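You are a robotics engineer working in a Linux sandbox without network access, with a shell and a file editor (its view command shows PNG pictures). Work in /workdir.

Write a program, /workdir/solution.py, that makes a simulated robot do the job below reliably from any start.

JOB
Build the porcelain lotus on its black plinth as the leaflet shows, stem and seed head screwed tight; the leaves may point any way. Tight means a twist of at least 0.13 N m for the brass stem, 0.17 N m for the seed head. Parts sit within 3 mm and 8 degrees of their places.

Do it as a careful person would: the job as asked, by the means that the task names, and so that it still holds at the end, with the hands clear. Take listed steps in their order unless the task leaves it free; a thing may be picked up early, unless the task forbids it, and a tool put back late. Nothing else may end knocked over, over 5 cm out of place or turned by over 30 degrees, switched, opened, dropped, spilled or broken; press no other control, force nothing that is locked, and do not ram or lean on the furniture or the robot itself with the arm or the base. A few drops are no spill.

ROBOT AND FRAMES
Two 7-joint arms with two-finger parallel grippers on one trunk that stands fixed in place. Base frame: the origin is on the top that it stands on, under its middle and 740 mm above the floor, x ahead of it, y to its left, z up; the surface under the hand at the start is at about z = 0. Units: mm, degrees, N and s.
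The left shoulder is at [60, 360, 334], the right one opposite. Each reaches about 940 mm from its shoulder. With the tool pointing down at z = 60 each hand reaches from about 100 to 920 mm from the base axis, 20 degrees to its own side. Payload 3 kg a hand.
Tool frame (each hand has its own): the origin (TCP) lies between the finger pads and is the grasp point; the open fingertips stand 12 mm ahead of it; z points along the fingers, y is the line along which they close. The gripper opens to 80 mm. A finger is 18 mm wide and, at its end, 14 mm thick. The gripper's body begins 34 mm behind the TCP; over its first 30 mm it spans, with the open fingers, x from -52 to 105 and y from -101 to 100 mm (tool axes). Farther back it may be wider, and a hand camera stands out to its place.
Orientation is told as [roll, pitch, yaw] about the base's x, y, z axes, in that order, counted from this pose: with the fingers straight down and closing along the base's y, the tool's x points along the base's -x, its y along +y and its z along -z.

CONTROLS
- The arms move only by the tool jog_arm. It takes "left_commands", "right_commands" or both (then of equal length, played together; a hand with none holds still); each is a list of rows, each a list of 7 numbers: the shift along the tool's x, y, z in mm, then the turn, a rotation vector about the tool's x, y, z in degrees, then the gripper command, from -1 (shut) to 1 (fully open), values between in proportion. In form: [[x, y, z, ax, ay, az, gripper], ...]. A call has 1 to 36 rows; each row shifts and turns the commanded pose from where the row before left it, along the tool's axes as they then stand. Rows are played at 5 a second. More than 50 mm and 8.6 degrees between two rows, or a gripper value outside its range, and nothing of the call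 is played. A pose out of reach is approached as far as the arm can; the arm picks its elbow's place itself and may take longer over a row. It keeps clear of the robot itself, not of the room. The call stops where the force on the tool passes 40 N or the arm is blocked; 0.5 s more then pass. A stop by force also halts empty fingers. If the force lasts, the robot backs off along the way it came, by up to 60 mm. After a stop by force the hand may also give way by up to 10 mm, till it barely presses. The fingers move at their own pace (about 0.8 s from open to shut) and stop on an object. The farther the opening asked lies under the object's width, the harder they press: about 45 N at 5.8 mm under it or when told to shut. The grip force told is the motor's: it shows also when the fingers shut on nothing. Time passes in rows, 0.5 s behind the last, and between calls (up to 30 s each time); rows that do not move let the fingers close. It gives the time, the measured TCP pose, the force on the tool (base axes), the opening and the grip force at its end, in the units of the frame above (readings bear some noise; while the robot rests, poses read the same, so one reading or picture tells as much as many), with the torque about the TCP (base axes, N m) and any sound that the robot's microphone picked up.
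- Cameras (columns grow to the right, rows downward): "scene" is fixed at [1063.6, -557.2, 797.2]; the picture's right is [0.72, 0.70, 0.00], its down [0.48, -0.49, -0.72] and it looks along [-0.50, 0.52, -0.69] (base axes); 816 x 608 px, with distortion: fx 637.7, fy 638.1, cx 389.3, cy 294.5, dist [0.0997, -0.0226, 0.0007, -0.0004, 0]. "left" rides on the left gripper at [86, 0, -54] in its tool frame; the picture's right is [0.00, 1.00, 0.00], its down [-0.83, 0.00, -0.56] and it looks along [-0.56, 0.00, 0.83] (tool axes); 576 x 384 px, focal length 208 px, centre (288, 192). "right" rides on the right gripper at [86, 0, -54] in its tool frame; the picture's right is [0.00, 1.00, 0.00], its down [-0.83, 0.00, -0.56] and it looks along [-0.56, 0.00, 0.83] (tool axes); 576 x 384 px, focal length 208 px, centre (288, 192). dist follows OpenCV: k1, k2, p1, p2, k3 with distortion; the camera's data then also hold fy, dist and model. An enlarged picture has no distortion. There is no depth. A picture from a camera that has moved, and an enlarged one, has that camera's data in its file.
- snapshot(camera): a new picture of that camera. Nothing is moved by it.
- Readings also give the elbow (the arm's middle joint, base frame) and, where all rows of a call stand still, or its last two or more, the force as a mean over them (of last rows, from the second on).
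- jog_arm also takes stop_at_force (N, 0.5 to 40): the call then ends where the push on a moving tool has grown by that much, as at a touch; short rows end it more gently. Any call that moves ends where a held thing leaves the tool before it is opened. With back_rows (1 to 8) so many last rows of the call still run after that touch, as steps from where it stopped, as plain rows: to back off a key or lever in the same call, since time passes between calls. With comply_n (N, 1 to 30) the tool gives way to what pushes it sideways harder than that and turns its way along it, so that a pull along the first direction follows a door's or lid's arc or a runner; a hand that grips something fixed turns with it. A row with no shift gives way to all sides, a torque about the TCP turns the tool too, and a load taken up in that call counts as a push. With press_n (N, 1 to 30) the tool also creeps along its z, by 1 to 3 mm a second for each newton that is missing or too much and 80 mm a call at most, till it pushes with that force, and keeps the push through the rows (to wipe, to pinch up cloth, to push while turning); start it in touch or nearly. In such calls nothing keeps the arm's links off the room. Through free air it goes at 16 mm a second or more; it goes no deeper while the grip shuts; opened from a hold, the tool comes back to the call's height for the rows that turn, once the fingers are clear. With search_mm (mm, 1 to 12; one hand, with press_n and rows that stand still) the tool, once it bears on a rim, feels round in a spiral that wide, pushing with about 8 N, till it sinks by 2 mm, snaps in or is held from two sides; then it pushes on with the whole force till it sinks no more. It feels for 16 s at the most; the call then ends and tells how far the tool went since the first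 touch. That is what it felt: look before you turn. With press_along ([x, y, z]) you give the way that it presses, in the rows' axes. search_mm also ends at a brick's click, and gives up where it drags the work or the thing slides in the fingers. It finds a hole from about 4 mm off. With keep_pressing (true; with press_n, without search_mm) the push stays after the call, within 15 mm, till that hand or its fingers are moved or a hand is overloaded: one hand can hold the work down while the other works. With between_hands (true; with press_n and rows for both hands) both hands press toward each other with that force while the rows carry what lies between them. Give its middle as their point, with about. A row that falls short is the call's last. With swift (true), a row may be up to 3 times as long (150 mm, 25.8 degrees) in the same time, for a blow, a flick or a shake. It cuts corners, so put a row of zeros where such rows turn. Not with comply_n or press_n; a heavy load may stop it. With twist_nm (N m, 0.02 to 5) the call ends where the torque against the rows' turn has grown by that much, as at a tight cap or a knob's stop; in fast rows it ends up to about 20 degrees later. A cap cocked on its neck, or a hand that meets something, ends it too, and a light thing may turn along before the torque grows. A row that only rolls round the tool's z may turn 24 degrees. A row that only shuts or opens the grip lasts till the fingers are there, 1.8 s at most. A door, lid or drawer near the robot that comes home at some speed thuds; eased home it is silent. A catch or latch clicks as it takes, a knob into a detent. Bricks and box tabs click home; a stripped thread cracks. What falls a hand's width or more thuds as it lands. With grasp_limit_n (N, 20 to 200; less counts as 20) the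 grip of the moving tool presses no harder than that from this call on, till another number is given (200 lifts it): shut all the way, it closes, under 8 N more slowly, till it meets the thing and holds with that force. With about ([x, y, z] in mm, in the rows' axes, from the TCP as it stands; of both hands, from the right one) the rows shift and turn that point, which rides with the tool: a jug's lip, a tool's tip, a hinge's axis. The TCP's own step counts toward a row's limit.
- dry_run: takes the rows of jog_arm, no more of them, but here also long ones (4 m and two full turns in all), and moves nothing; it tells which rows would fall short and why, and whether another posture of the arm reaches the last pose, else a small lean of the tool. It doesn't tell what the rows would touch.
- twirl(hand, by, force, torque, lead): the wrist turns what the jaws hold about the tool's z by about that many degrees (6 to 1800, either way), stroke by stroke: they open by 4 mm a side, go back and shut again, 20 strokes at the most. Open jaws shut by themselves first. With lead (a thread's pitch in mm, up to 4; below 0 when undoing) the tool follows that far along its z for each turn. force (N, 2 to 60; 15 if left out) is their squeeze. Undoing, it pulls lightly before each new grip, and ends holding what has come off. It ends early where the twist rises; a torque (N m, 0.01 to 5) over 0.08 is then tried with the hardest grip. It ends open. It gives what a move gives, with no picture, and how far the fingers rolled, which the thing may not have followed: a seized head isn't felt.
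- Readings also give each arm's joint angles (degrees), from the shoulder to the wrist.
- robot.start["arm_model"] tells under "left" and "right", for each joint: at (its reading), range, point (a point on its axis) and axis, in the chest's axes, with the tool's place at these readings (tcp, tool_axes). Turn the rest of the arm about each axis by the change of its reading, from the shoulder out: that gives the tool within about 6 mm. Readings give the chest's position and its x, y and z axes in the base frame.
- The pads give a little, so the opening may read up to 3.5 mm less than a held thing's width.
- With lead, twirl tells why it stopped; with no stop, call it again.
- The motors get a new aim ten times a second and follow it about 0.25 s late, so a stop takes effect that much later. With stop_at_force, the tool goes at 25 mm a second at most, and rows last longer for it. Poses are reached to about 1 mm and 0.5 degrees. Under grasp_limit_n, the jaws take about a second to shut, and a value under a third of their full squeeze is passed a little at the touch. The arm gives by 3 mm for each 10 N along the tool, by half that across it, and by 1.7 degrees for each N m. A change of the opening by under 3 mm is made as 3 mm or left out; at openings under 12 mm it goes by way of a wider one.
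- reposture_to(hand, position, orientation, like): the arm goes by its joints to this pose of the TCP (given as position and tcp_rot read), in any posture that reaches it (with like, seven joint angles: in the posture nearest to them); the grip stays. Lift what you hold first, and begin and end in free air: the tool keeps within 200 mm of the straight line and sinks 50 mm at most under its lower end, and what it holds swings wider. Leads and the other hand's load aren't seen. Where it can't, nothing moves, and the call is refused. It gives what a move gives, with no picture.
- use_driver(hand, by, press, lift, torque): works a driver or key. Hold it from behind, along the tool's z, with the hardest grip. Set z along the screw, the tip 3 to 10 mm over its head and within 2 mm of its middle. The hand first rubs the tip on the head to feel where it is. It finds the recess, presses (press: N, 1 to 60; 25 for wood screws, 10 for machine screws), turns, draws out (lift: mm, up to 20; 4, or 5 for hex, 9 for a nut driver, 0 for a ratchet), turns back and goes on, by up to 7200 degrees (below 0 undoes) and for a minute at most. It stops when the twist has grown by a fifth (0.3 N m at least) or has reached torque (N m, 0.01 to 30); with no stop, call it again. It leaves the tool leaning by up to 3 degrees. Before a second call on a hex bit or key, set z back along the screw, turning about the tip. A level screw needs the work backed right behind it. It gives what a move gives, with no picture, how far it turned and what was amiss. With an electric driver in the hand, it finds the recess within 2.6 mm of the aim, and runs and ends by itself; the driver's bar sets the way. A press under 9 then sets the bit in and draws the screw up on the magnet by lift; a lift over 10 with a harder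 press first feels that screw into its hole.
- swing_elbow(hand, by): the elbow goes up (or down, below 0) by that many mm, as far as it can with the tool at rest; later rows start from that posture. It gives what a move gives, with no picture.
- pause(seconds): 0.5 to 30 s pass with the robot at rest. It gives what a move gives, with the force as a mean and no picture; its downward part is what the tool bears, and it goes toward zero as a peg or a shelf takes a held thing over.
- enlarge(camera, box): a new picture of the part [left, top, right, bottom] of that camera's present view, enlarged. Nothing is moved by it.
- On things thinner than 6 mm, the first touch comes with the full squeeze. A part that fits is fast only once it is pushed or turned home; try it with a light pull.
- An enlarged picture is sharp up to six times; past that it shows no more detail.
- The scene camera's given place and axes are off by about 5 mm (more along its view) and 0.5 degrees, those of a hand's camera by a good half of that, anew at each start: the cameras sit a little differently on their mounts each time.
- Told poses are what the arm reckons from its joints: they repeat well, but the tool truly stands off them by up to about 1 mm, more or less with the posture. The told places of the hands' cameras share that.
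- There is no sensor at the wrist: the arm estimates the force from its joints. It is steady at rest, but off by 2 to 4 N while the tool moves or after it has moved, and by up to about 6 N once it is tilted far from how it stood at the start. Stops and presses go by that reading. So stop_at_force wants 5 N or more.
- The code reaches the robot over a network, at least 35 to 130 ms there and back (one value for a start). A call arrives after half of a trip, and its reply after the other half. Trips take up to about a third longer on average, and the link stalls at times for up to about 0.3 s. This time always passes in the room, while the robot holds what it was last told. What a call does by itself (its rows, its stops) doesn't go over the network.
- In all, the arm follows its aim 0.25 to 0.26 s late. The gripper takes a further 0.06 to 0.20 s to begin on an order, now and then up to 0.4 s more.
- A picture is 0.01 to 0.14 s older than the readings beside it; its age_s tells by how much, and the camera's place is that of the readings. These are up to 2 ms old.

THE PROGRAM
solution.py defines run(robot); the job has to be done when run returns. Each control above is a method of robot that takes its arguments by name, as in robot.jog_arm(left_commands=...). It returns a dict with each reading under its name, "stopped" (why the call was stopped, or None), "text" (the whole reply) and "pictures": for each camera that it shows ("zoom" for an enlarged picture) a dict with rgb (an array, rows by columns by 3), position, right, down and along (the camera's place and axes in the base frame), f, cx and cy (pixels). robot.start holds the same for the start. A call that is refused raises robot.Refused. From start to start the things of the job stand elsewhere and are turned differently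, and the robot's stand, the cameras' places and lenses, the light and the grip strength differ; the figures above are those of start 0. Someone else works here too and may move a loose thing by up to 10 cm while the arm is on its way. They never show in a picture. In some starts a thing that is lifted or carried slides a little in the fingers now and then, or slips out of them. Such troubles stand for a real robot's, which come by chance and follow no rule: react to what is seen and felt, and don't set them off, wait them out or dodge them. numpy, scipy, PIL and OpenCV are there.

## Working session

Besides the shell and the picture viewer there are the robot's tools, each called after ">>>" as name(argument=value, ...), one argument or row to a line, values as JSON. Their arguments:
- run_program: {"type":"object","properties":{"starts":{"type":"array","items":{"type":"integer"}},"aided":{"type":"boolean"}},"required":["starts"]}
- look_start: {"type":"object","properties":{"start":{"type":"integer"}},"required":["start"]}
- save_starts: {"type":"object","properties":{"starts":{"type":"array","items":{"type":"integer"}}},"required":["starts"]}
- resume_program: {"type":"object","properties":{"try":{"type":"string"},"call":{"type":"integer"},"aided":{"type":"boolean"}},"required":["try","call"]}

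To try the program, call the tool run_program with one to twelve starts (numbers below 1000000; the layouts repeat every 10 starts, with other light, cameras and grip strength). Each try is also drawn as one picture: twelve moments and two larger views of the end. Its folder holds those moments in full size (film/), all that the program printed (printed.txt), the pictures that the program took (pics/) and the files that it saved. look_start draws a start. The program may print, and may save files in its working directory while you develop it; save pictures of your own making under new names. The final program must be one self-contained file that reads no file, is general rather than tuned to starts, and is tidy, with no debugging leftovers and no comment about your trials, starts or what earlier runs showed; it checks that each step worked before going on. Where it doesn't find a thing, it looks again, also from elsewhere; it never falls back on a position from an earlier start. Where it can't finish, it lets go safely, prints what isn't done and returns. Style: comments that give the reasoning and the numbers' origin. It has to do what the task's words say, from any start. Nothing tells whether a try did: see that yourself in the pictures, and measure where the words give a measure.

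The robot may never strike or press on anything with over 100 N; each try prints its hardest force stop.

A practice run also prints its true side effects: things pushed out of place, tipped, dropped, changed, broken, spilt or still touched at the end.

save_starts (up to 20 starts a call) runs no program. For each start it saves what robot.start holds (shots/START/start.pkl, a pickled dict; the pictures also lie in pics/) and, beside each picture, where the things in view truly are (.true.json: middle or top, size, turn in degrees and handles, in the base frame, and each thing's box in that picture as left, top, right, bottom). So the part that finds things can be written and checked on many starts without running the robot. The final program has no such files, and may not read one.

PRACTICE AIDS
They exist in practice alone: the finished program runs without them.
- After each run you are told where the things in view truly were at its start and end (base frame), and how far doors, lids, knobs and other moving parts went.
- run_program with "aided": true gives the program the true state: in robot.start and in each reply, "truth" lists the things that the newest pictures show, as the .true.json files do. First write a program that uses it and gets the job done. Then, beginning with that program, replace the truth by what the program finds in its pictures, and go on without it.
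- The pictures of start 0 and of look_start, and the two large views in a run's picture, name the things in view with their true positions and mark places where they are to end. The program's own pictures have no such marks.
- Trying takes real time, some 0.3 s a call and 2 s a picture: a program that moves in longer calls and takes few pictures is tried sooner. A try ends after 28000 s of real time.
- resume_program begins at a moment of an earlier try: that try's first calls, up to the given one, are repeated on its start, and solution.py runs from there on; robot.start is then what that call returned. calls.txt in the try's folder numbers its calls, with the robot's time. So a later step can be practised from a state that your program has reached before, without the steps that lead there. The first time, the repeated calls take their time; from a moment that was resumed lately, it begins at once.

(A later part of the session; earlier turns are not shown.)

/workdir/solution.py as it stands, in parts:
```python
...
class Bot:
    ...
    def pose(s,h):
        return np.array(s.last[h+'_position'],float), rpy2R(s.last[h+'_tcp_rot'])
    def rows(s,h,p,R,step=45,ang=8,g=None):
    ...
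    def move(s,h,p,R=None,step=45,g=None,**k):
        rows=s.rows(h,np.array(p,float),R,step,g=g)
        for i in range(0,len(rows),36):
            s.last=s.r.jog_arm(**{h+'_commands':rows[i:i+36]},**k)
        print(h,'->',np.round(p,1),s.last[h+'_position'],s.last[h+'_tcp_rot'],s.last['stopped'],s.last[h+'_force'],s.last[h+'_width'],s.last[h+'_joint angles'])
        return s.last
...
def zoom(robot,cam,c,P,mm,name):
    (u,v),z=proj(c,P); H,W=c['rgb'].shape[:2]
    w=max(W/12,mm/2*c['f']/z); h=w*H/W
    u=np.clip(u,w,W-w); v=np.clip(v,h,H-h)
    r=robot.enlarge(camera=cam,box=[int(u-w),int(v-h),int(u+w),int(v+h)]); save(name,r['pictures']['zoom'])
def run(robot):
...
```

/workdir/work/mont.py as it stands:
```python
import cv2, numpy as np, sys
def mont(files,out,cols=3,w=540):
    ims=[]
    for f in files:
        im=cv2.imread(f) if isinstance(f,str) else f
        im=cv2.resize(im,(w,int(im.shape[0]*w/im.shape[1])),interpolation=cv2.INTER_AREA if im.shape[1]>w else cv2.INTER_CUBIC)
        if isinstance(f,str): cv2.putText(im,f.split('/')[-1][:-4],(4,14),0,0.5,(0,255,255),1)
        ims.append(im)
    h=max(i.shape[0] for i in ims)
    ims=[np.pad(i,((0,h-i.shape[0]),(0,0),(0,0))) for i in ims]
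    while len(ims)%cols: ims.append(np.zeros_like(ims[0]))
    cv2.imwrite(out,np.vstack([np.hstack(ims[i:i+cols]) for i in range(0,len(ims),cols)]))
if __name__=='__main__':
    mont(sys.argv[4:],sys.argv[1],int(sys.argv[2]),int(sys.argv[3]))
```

View /workdir/work/a.png

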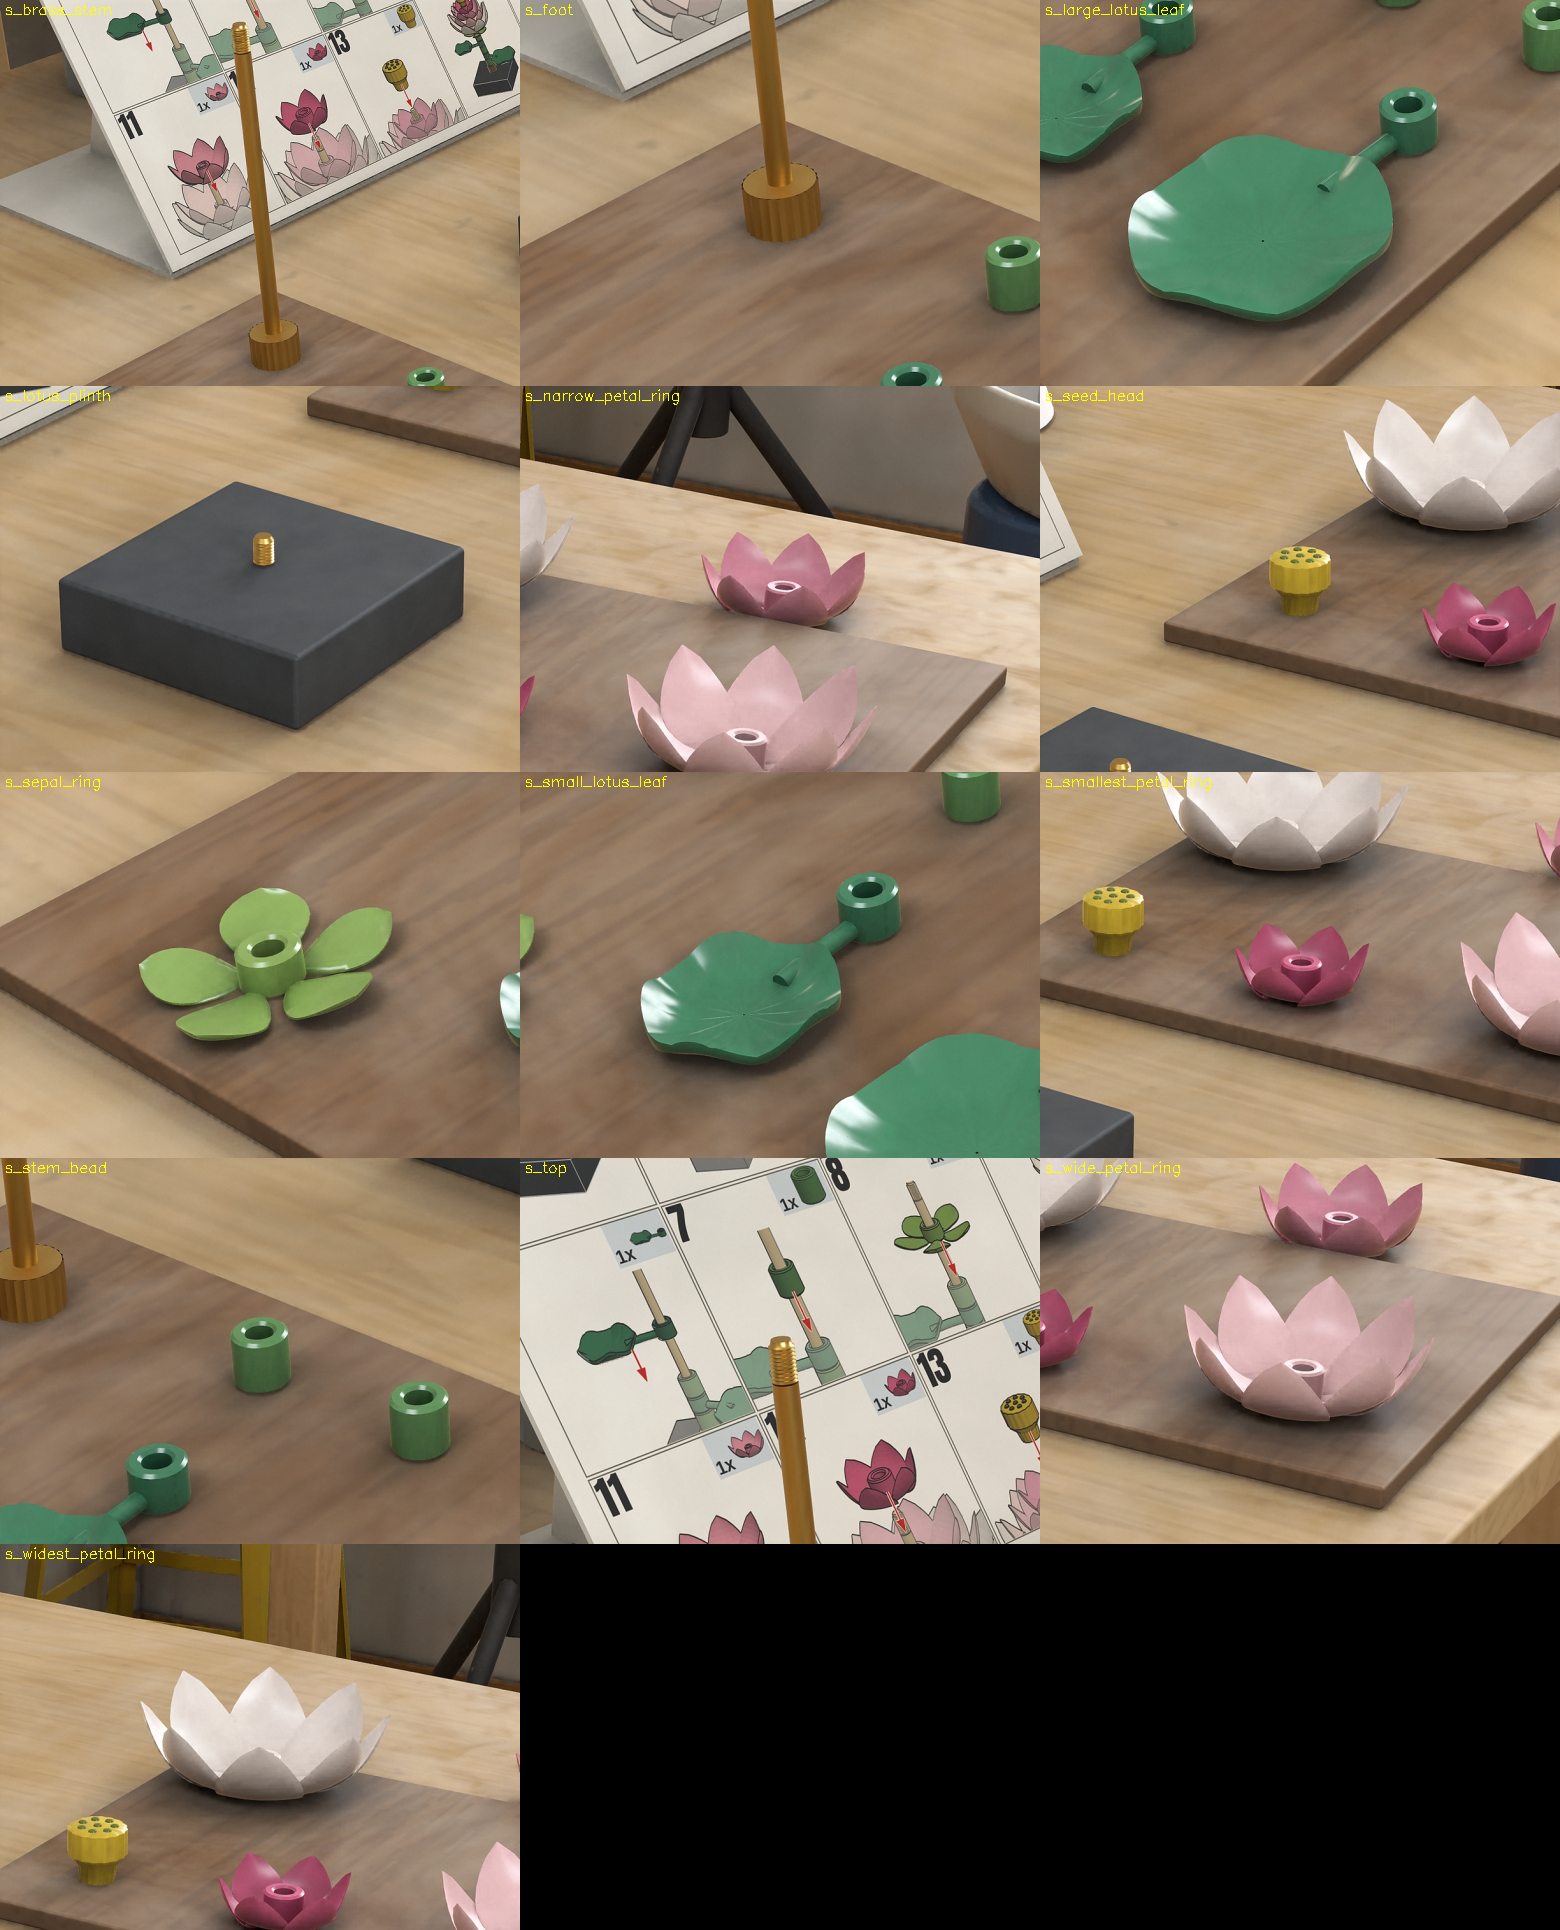

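View /workdir/work/b.png

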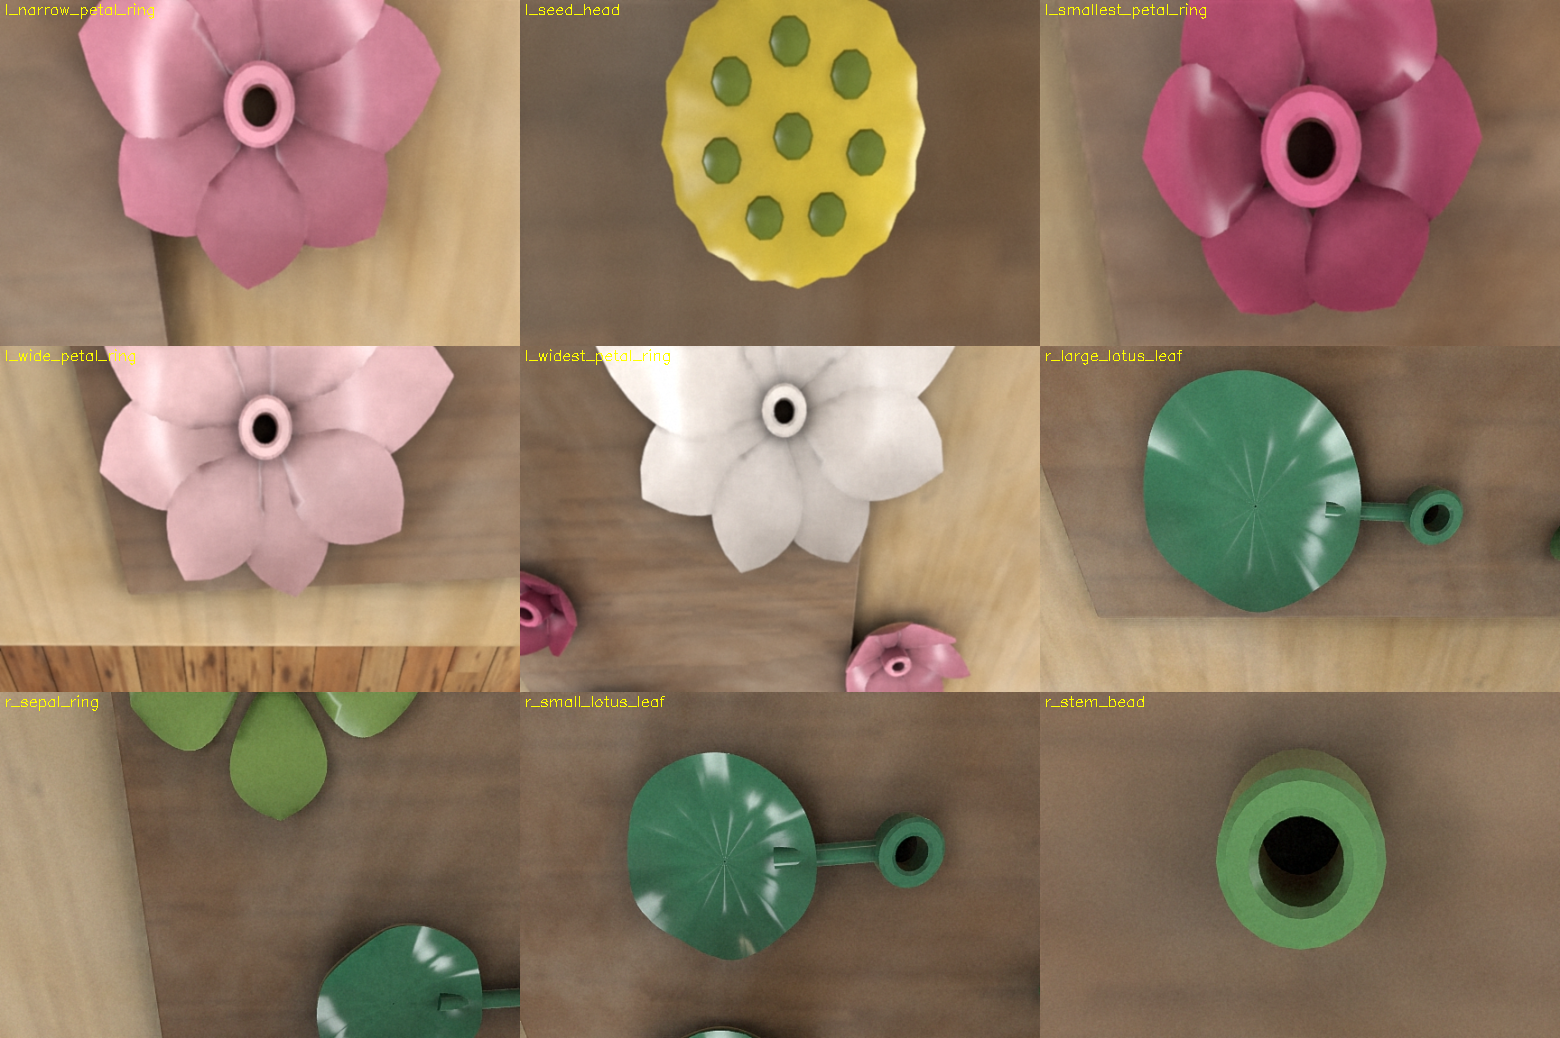

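View /workdir/work/c.png

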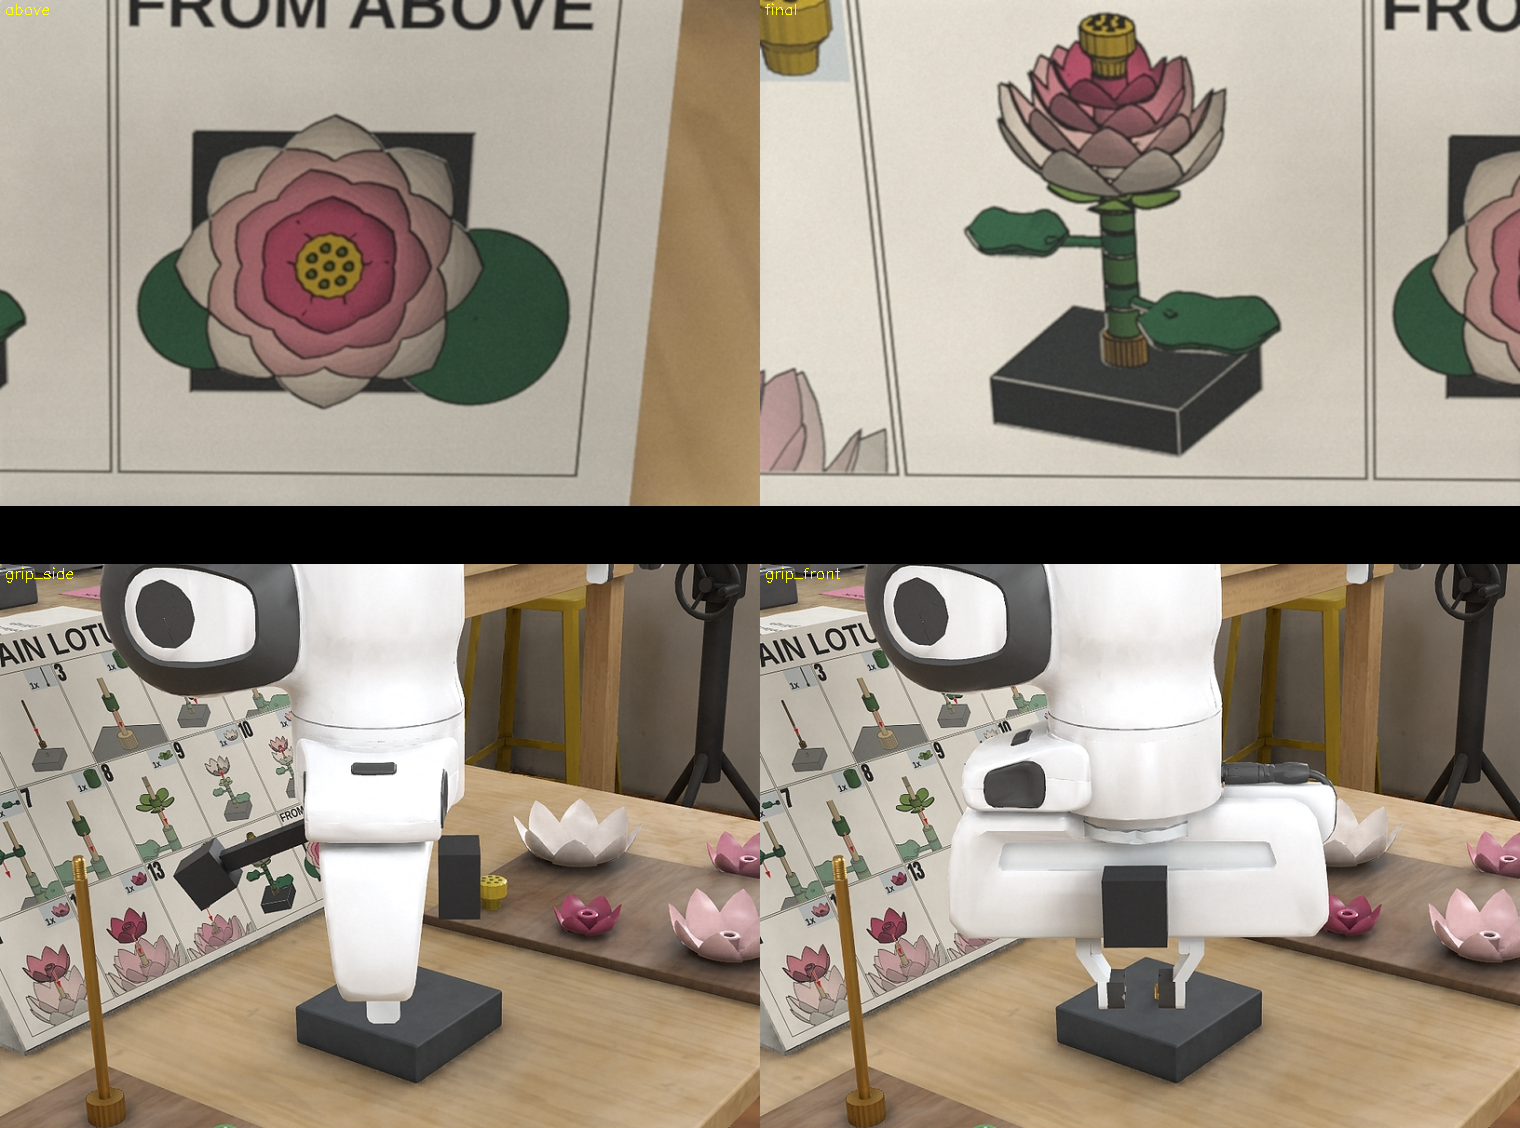

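```bash
cd /workdir; cat > work/base0.py <<'EOF'
import numpy as np, cv2, pickle, time
from scipy.spatial.transform import Rotation as Rot
R0=np.diag([-1.,1,-1])
def rpy2R(a): return Rot.from_euler('xyz',a,degrees=True).as_matrix()@R0
def R2rpy(R): return Rot.from_matrix(R@R0).as_euler('xyz',degrees=True)
def D(yaw=0,pitch=0): return rpy2R([0,pitch,yaw])
class Bot:
    def __init__(s,robot):
        s.r=robot; s.last=robot.start
        s.g={h:(1. if robot.start[h+'_width']>75 else -1.) for h in('left','right')}
    def pose(s,h):
        return np.array(s.last[h+'_position'],float), rpy2R(s.last[h+'_tcp_rot'])
    def rows(s,h,p,R,step=45,ang=8,g=None):
        p0,Rr=s.pose(h)
        if R is None: R=Rr
        rv=Rot.from_matrix(Rr.T@R).as_rotvec()
        n=int(max(1,np.ceil(np.linalg.norm(p-p0)/step),np.ceil(np.degrees(np.linalg.norm(rv))/ang)))
        out=[];Rc=Rr
        if g is not None: s.g[h]=g
        for i in range(n):
            out.append(list(Rc.T@(np.array(p)-p0)/n)+list(np.degrees(rv)/n)+[s.g[h]])
            Rc=Rc@Rot.from_rotvec(rv/n).as_matrix()
        return [[float(v) for v in r] for r in out]
    def rep(s,h,tag=''):
        l=s.last
        extra=[x for x in l['text'].split('\n') if not x.startswith(('left','right','chest','clock'))]
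        print(h[0],tag,l[h+'_position'],l[h+'_tcp_rot'],'F',l[h+'_force'],'T',l[h+'_ft_torque'],'w',l[h+'_width'],l[h+'_grasp_force'],extra)
    def move(s,h,p,R=None,step=45,g=None,fine=0,quiet=False,**k):
        rows=s.rows(h,np.array(p,float),R,step,g=g)
        for i in range(0,len(rows),36):
            s.last=s.r.jog_arm(**{h+'_commands':rows[i:i+36]},**k)
            if s.last['stopped']: break
        for i in range(fine):
            if s.last['stopped']: break
            s.last=s.r.jog_arm(**{h+'_commands':s.rows(h,np.array(p,float),R)})
        if not quiet or s.last['stopped']: s.rep(h,str(np.round(p,1).tolist()))
        return s.last
    def grip(s,h,w,**k):
        s.g[h]=w/40-1
        s.last=s.r.jog_arm(**{h+'_commands':[[0,0,0,0,0,0,s.g[h]]]},**k); s.rep(h,'grip')
    def still(s,h,n=3,**k):
        s.last=s.r.jog_arm(**{h+'_commands':[[0,0,0,0,0,0,s.g[h]]]*n},**k); s.rep(h,'still')
    def call(s,h,name,**k):
        s.last=getattr(s.r,name)(hand=h,**k); s.rep(h,name)
    def truth(s,*names,cam='scene'):
        r=s.r.snapshot(camera=cam); s.sc=r['pictures'][cam]
        T=r['truth']
        for t in T:
            if any(n in t['name'] for n in names): print('   TRUE',t['name'],t['centre'],t['yaw'],t['tilt'],t['foot_top_z'])
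        return T
def save(name,pic):
    pickle.dump(pic,open(name+'.pkl','wb'))
    cv2.imwrite(name+'.png',pic['rgb'][...,::-1])
def proj(c,P):
    d=np.array(P,float)-c['position']; z=d@c['along']
    x,y=d@c['right']/z,d@c['down']/z
    if 'dist' in c:
        k=c['dist']; r2=x*x+y*y; s=1+k[0]*r2+k[1]*r2*r2; x*=s;y*=s
    return np.array([c['cx']+c['f']*x,c['cy']+c['f']*y]),z
def zoom(robot,cam,P,mm,name,c=None):
    if c is None: c=robot.snapshot(camera=cam)['pictures'][cam]
    (u,v),z=proj(c,P); H,W=c['rgb'].shape[:2]
    w=min(W/2,max(W/12,mm/2*c['f']/z)); h=w*H/W
    u=np.clip(u,w,W-w); v=np.clip(v,h,H-h)
    r=robot.enlarge(camera=cam,box=[int(u-w),int(v-h),int(u+w),int(v+h)]); save(name,r['pictures']['zoom'])
EOF
cat work/base0.py > solution.py; cat >> solution.py <<'EOF'
def run(robot):
    b=Bot(robot); h='right'
    S=np.array([470,-10.])
    b.move(h,[395,-230,260],D(),g=-0.2)
    b.move(h,[395,-230,165],D(),fine=1)
    zoom(robot,h,[395,-230,165],80,'a0')
    b.grip(h,0)
    b.move(h,[395,-230,180],D(),step=5)
    b.move(h,[395,-230,215],D())
    b.move(h,[*S,205],D(),fine=2)
    b.truth('stem')
    zoom(robot,'scene',[*S,45],60,'a1')
    zoom(robot,h,[*S,45],60,'a2')
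    b.move(h,[*S,180],D(),step=2,stop_at_force=6)
    b.truth('brass')
    b.still(h,4,press_n=6)
    zoom(robot,'scene',[*S,45],60,'a3')
    for i in range(3):
        b.call(h,'twirl',by=1800,force=20,torque=0.2,lead=1.0); b.g[h]=b.last[h+'_width']/40-1
        b.truth('brass','plinth')
        zoom(robot,'scene',[*S,45],60,f'a{4+i}')
        if 'twist' in b.last['text'] : break
    b.grip(h,40)
    b.move(h,[*S,280],None)
EOF
```

```text
(no output)
```

>>> run_program(
  starts=[4],
  aided=true,
)

```text
start 4: the program ran to its end; ended at 196 s after 35 calls; force stops 0; side effects: none; picture: runs/005_start4/film.png
truly, at the start (base frame, mm): lotus plinth middle [470.0, -10.0, 21.0], turned 90.0 degrees; stem bead middle [620.0, -220.0, 19.0], turned 90.0 degrees; large lotus leaf middle [608.0, -327.0, 17.0], turned -92.0 degrees; stem bead middle [555.0, -220.0, 19.0], turned 90.0 degrees; small lotus leaf middle [512.0, -321.0, 17.0], turned -86.0 degrees; stem bead middle [490.0, -220.0, 19.0], turned 90.0 degrees; sepal ring middle [425.0, -383.0, 16.0], turned -69.0 degrees; widest petal ring middle [400.0, 373.0, 32.0], turned -63.0 degrees; wide petal ring middle [615.0, 249.0, 30.0], turned 103.0 degrees; narrow petal ring middle [544.0, 456.0, 16.0], turned 98.0 degrees; smallest petal ring middle [497.0, 223.0, 22.0], turned 93.0 degrees; brass stem middle [395.0, -230.0, 101.0], turned 180.0 degrees; seed head middle [402.0, 219.0, 23.0], turned -177.0 degrees; petal board middle [513.0, 299.0, 5.0], turned 93.0 degrees; stem board middle [495.0, -300.0, 10.0], turned 90.0 degrees; lotus leaflet middle [174.0, 17.0, 133.0], turned 90.0 degrees
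truly, at the end (base frame, mm): lotus plinth middle [464.0, -14.0, 21.0], turned 56.0 degrees; stem bead middle [620.0, -220.0, 19.0], turned 90.0 degrees; large lotus leaf middle [608.0, -327.0, 17.0], turned -92.0 degrees; stem bead middle [555.0, -220.0, 19.0], turned 90.0 degrees; small lotus leaf middle [512.0, -321.0, 17.0], turned -86.0 degrees; stem bead middle [490.0, -220.0, 19.0], turned 90.0 degrees; sepal ring middle [425.0, -383.0, 16.0], turned -69.0 degrees; widest petal ring middle [400.0, 373.0, 32.0], turned -63.0 degrees; wide petal ring middle [615.0, 249.0, 30.0], turned 103.0 degrees; narrow petal ring middle [544.0, 456.0, 16.0], turned 98.0 degrees; smallest petal ring middle [497.0, 223.0, 22.0], turned 93.0 degrees; brass stem middle [464.0, -14.0, 121.0], turned 160.0 degrees; seed head middle [402.0, 219.0, 23.0], turned -177.0 degrees; petal board middle [513.0, 299.0, 5.0], turned 93.0 degrees; lotus leaflet middle [174.0, 17.0, 133.0], turned 90.0 degrees; stem board middle [495.0, -300.0, 10.0], turned 90.0 degrees
.7, -230.0, 259.5] [-0.1, -0.1, -0.1] F [-1.9, -0.9, 2.0] T [0.24, -0.1, -0.18] w 32.5 0.0 []
r [395, -230, 165] [395.5, -229.7, 165.3] [0.0, 0.1, 0.0] F [-0.7, -1.0, 0.3] T [0.19, -0.1, -0.18] w 32.5 0.0 []
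r grip [395.4, -229.7, 165.2] [0.0, 0.1, 0.0] F [-0.6, -0.9, 0.2] T [0.19, -0.09, -0.18] w 8.0 24.1 []
r [395, -230, 180] [395.1, -229.5, 180.1] [0.0, 0.0, 0.0] F [-1.0, 1.0, 0.5] T [0.06, -0.08, -0.04] w 8.0 23.9 []
r [395, -230, 215] [394.5, -229.7, 215.3] [0.2, -0.3, 0.0] F [0.2, -0.1, -0.9] T [0.02, 0.2, -0.13] w 8.0 23.2 []
r [470.0, -10.0, 205.0] [470.2, -10.2, 205.1] [0.1, 0.2, 0.2] F [-0.7, -0.1, 1.6] T [0.05, -0.08, -0.13] w 8.0 24.0 []
   TRUE stem bead [620.0, -220.0, 19.0] 90.0 0 [10.0, 28.0]
   TRUE stem bead [555.0, -220.0, 19.0] 90.0 0 [10.0, 28.0]
   TRUE stem bead [490.0, -220.0, 19.0] 90.0 0 [10.0, 28.0]
   TRUE brass stem [469.0, -10.0, 141.0] -180.0 0 [50.0, 231.0]
   TRUE stem board [495.0, -300.0, 10.0] 90.0 0 [0.0, 20.0]
r [470.0, -10.0, 180.0] [470.7, -10.4, 190.1] [-0.1, 0.0, -0.1] F [-1.1, -1.3, 2.7] T [0.18, -0.06, -0.22] w 8.0 24.2 ["stopped in row 11 (right hand): the force on the tool changed by as much as was asked; the commanded pose now lies on the row's line, as far along as the tool got"]
   TRUE brass stem [470.0, -10.0, 126.0] 180.0 0 [35.0, 216.0]
r still [470.8, -10.3, 190.1] [-0.1, 0.0, -0.1] F [-1.6, -1.5, 4.9] T [0.16, -0.04, -0.22] w 8.0 24.0 []
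r twirl [469.8, -10.6, 185.5] [-0.2, -1.0, -51.7] F [0.6, 0.5, 2.4] T [0.09, 0.05, -0.16] w 14.9 0.1 ['fingers rolled: 1130.0', 'strokes: 7']
   TRUE lotus plinth [470.0, -10.0, 21.0] 90.0 0 [0.0, 41.0]
   TRUE brass stem [470.0, -10.0, 122.0] 138.0 0 [31.0, 212.0]
r twirl [469.9, -10.6, 184.1] [0.0, 1.4, 101.1] F [-2.1, 0.2, 3.8] T [0.1, -0.06, 0.03] w 15.0 0.0 ['fingers rolled: 375.0', 'strokes: 5', 'stopped: it turns too hard, or the strokes slip, at about 0.15 N m']
   TRUE lotus plinth [470.0, -11.0, 21.0] 87.0 0 [0.0, 41.0]
   TRUE brass stem [470.0, -11.0, 121.0] -168.0 0 [30.0, 211.0]
r twirl [465.8, -15.3, 185.6] [0.1, -0.9, -60.4] F [-1.2, -0.3, 1.6] T [0.2, 0.09, 0.03] w 15.0 0.0 ['fingers rolled: 820.0', 'strokes: 8']
   TRUE lotus plinth [464.0, -14.0, 21.0] 56.0 0 [0.0, 41.0]
   TRUE brass stem [464.0, -14.0, 121.0] 160.0 0 [30.0, 211.0]
r grip [465.8, -15.3, 185.5] [0.1, -0.9, -60.4] F [-1.1, -0.2, 1.5] T [0.2, 0.1, 0.04] w 40.0 0.0 []
r [470.0, -10.0, 280.0] [469.5, -10.0, 281.0] [0.1, -0.9, -60.4] F [-0.3, 0.4, 0.4] T [0.03, 0.19, -0.04] w 40.0 0.0 []
```

View /workdir/runs/005_start4/film.png

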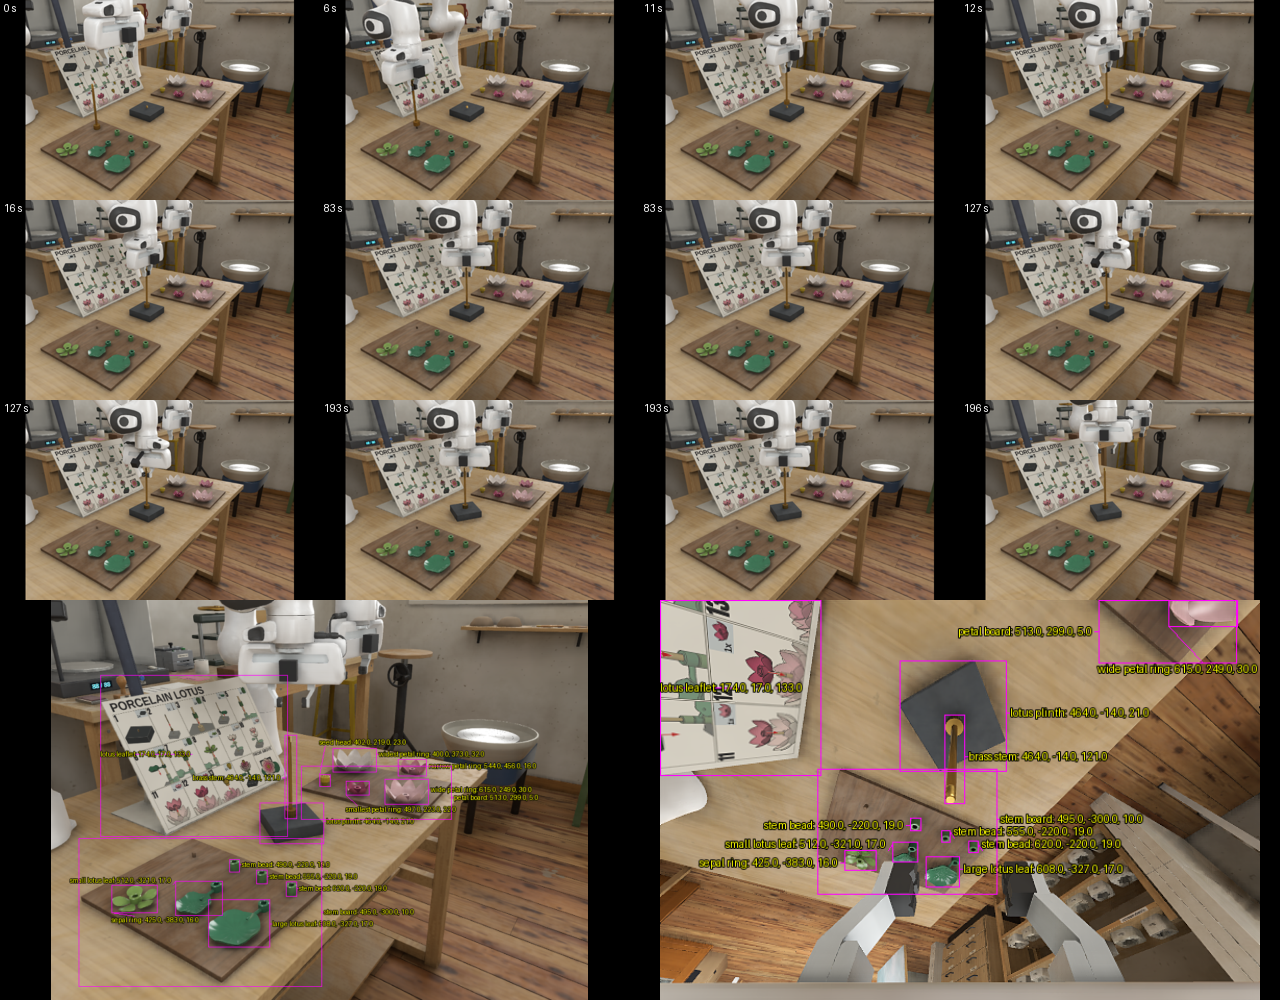

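```bash
cd /workdir/runs/005_start4; cat calls.txt | tr '\n' ';'; python3 ../../work/mont.py ../../work/a.png 3 450 a0.png a1.png a2.png a3.png a4.png a5.png
```

```text
1 1.6 s jog_arm;2 2.7 s jog_arm;3 3.5 s jog_arm;4 3.5 s snapshot;5 3.6 s enlarge;6 4.8 s jog_arm;7 5.9 s jog_arm;8 6.7 s jog_arm;9 9.2 s jog_arm;10 10.7 s jog_arm;11 11.4 s jog_arm;12 11.5 s snapshot;13 11.5 s snapshot;14 11.6 s enlarge;15 11.7 s snapshot;16 11.8 s enlarge;17 14.5 s jog_arm;18 14.5 s snapshot;19 15.9 s jog_arm;20 15.9 s snapshot;21 16.0 s enlarge;22 83.0 s twirl;23 83.0 s snapshot;24 83.1 s snapshot;25 83.2 s enlarge;26 127.3 s twirl;27 127.4 s snapshot;28 127.5 s snapshot;29 127.5 s enlarge;30 193.3 s twirl;31 193.4 s snapshot;32 193.4 s snapshot;33 193.5 s enlarge;34 194.9 s jog_arm;35 196.1 s jog_arm;
```

View /workdir/work/a.png

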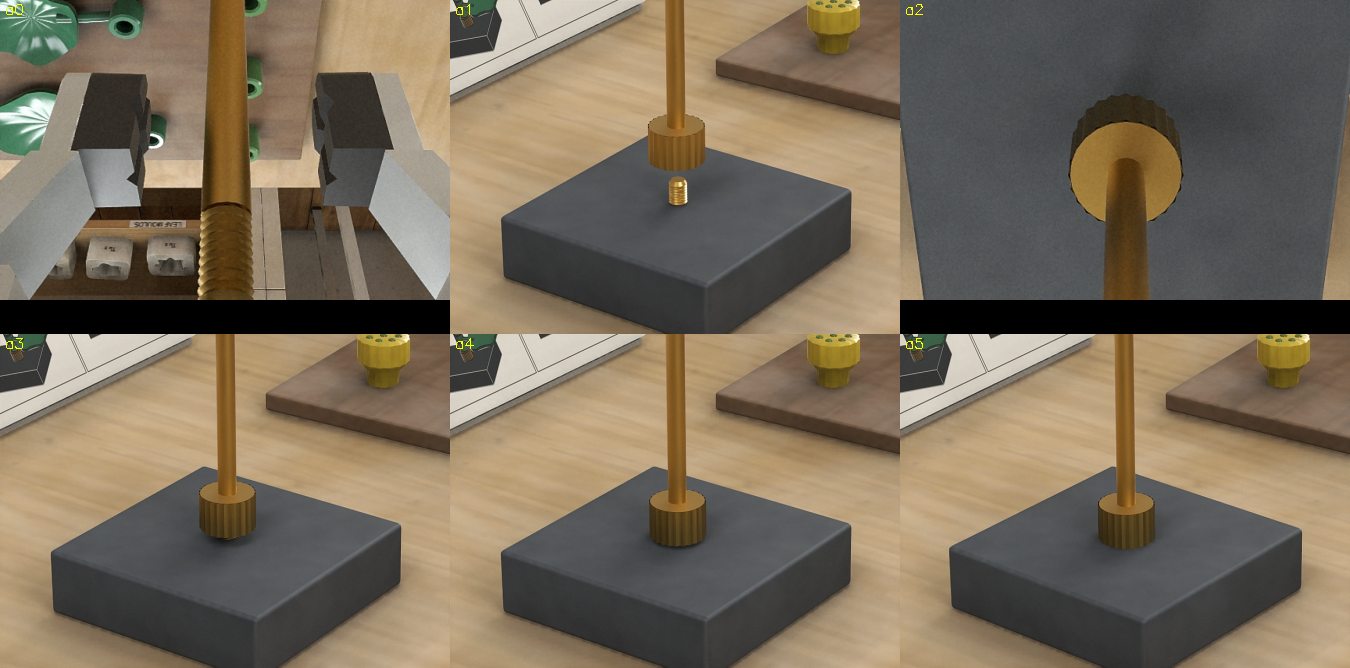

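```bash
cd /workdir; cat work/base0.py > solution.py; cat >> solution.py <<'EOF'
def run(robot):
    b=Bot(robot); h='right'
    S=np.array([469.9,-10.6])
    b.grip(h,40)
    b.move(h,[*S,280],None)
    b.move(h,[*S,280],D())
    def put(P,ztcp,yaw,name,lower):
        b.move(h,[*P,280],D(yaw),g=-0.2,quiet=True)
        b.move(h,[*P,ztcp+30],D(yaw),quiet=True)
        b.move(h,[*P,ztcp],D(yaw),fine=2,step=10)
        b.grip(h,0)
        b.move(h,[*P,280],D(yaw),quiet=True)
        b.move(h,[*S,280],D(yaw),quiet=True)
        b.move(h,[*S,215+ztcp-10],D(yaw),fine=2)
        b.truth(name)
        zoom(robot,h,[*S,215],80,name[:5]+'0')
        b.move(h,[*S,211-31],D(yaw),step=3,stop_at_force=6)
        b.truth(name)
        b.grip(h,30)
        b.still(h)
        b.truth(name)
        zoom(robot,'scene',[*S,130],300,name[:5]+'1')
        b.move(h,[*S,280],D(yaw),quiet=True)
    put([620,-220],26,0,'bead',0)
    a=np.radians(-92); P=np.array([608,-327])-(55.5-9)*np.array([np.cos(a),np.sin(a)])
    put(P,24,88,'large',0)
EOF
```

```text
(no output)
```

>>> resume_program(
  try="005_start4",
  call=29,
  aided=true,
)

```text
start 4: the program ran to its end; ended at 179 s after 47 calls; force stops 0; side effects: none; picture: runs/006_start4/film.png
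truly, at the start (base frame, mm): lotus plinth middle [470.0, -10.0, 21.0], turned 90.0 degrees; stem bead middle [620.0, -220.0, 19.0], turned 90.0 degrees; large lotus leaf middle [608.0, -327.0, 17.0], turned -92.0 degrees; stem bead middle [555.0, -220.0, 19.0], turned 90.0 degrees; small lotus leaf middle [512.0, -321.0, 17.0], turned -86.0 degrees; stem bead middle [490.0, -220.0, 19.0], turned 90.0 degrees; sepal ring middle [425.0, -383.0, 16.0], turned -69.0 degrees; widest petal ring middle [400.0, 373.0, 32.0], turned -63.0 degrees; wide petal ring middle [615.0, 249.0, 30.0], turned 103.0 degrees; narrow petal ring middle [544.0, 456.0, 16.0], turned 98.0 degrees; smallest petal ring middle [497.0, 223.0, 22.0], turned 93.0 degrees; brass stem middle [395.0, -230.0, 101.0], turned 180.0 degrees; seed head middle [402.0, 219.0, 23.0], turned -177.0 degrees; petal board middle [513.0, 299.0, 5.0], turned 93.0 degrees; stem board middle [495.0, -300.0, 10.0], turned 90.0 degrees; lotus leaflet middle [174.0, 17.0, 133.0], turned 90.0 degrees
truly, at the end (base frame, mm): lotus plinth middle [470.0, -11.0, 21.0], turned 87.0 degrees; stem bead middle [469.0, -11.0, 55.0], turned 90.0 degrees; large lotus leaf middle [473.0, -57.0, 68.0], turned -87.0 degrees; stem bead middle [555.0, -220.0, 19.0], turned 90.0 degrees; small lotus leaf middle [512.0, -321.0, 17.0], turned -86.0 degrees; stem bead middle [490.0, -220.0, 19.0], turned 90.0 degrees; sepal ring middle [425.0, -383.0, 16.0], turned -69.0 degrees; widest petal ring middle [400.0, 373.0, 32.0], turned -63.0 degrees; wide petal ring middle [615.0, 249.0, 30.0], turned 103.0 degrees; narrow petal ring middle [544.0, 456.0, 16.0], turned 98.0 degrees; smallest petal ring middle [497.0, 223.0, 22.0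], turned 93.0 degrees; brass stem middle [470.0, -11.0, 121.0], turned -168.0 degrees; seed head middle [402.0, 219.0, 23.0], turned -177.0 degrees; petal board middle [513.0, 299.0, 5.0], turned 93.0 degrees; lotus leaflet middle [174.0, 17.0, 133.0], turned 90.0 degrees; stem board middle [495.0, -300.0, 10.0], turned 90.0 degrees
r grip [469.7, -10.4, 184.3] [0.0, 1.4, 101.1] F [-2.1, 0.3, 3.7] T [0.1, -0.07, 0.02] w 40.0 0.2 []
r [469.9, -10.6, 280.0] [469.6, -11.4, 280.9] [0.0, 1.4, 101.1] F [-2.3, 0.4, 2.8] T [0.16, -0.17, -0.07] w 40.0 0.0 []
r [469.9, -10.6, 280.0] [470.2, -10.1, 278.6] [0.0, -0.1, 0.0] F [-0.4, 0.1, 1.0] T [0.04, 0.11, -0.17] w 40.0 0.0 []
r [620, -220, 26] [620.4, -220.1, 25.9] [-0.3, 0.2, -0.3] F [-1.9, 0.0, 2.0] T [0.12, -0.21, -0.2] w 32.0 0.0 []
r grip [620.3, -219.8, 25.8] [-0.3, 0.2, -0.2] F [-1.3, 0.4, 1.8] T [0.09, -0.12, -0.21] w 17.2 24.3 []
r [469.9, -10.6, 231.0] [469.9, -10.7, 230.8] [0.2, 0.1, 0.0] F [-1.4, 0.1, 0.7] T [0.24, 0.05, -0.05] w 17.2 23.8 []
   TRUE stem bead [469.0, -11.0, 224.0] 90.0 0 [215.0, 233.0]
   TRUE stem bead [555.0, -220.0, 19.0] 90.0 0 [10.0, 28.0]
   TRUE stem bead [490.0, -220.0, 19.0] 90.0 0 [10.0, 28.0]
r [469.9, -10.6, 180.0] [469.8, -11.2, 179.8] [0.2, 0.1, 0.0] F [-0.5, -1.8, 2.0] T [0.44, 0.1, -0.09] w 17.2 24.1 []
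   TRUE stem bead [469.0, -11.0, 173.0] 90.0 0 [164.0, 182.0]
   TRUE stem bead [555.0, -220.0, 19.0] 90.0 0 [10.0, 28.0]
   TRUE stem bead [490.0, -220.0, 19.0] 90.0 0 [10.0, 28.0]
r grip [469.7, -11.1, 179.8] [-0.2, -0.2, 0.0] F [-0.7, -1.2, 1.5] T [0.4, 0.14, -0.06] w 30.1 0.1 ['heard: thud']
r still [469.7, -11.1, 179.8] [-0.2, -0.2, 0.0] F [-0.7, -1.2, 1.6] T [0.4, 0.14, -0.07] w 30.1 0.1 []
   TRUE stem bead [469.0, -11.0, 55.0] 90.0 0 [46.0, 64.0]
   TRUE stem bead [555.0, -220.0, 19.0] 90.0 0 [10.0, 28.0]
   TRUE stem bead [490.0, -220.0, 19.0] 90.0 0 [10.0, 28.0]
r [609.6, -280.5, 24.0] [609.4, -280.2, 23.5] [-0.1, 0.0, 87.8] F [-2.4, -1.3, 1.3] T [0.19, -0.15, -0.16] w 33.1 0.0 []
r grip [609.4, -280.2, 23.5] [-0.2, 0.0, 87.8] F [-2.3, -1.2, 1.3] T [0.18, -0.14, -0.17] w 17.0 24.3 []
r [469.9, -10.6, 229.0] [470.9, -10.4, 228.9] [-0.1, 0.0, 88.2] F [-0.9, 0.2, 0.9] T [0.32, 0.03, -0.04] w 17.0 23.8 []
   TRUE large lotus leaf [470.0, -57.0, 222.0] -91.0 0 [215.0, 229.0]
r [469.9, -10.6, 180.0] [469.4, -10.9, 180.1] [0.5, 0.0, 87.7] F [0.0, -3.9, 1.8] T [0.18, -0.05, -0.17] w 17.0 24.6 []
   TRUE large lotus leaf [468.0, -57.0, 173.0] -92.0 1 [166.0, 181.0]
r grip [468.7, -10.1, 179.8] [0.5, 0.0, 87.7] F [-2.0, -0.8, 0.6] T [0.17, 0.0, -0.18] w 30.0 0.1 ['heard: thud']
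r still [468.8, -10.2, 179.9] [0.5, 0.0, 87.7] F [-2.0, -0.7, 0.7] T [0.17, 0.0, -0.19] w 30.0 0.1 []
   TRUE large lotus leaf [473.0, -57.0, 68.0] -87.0 5 [56.0, 80.0]
```

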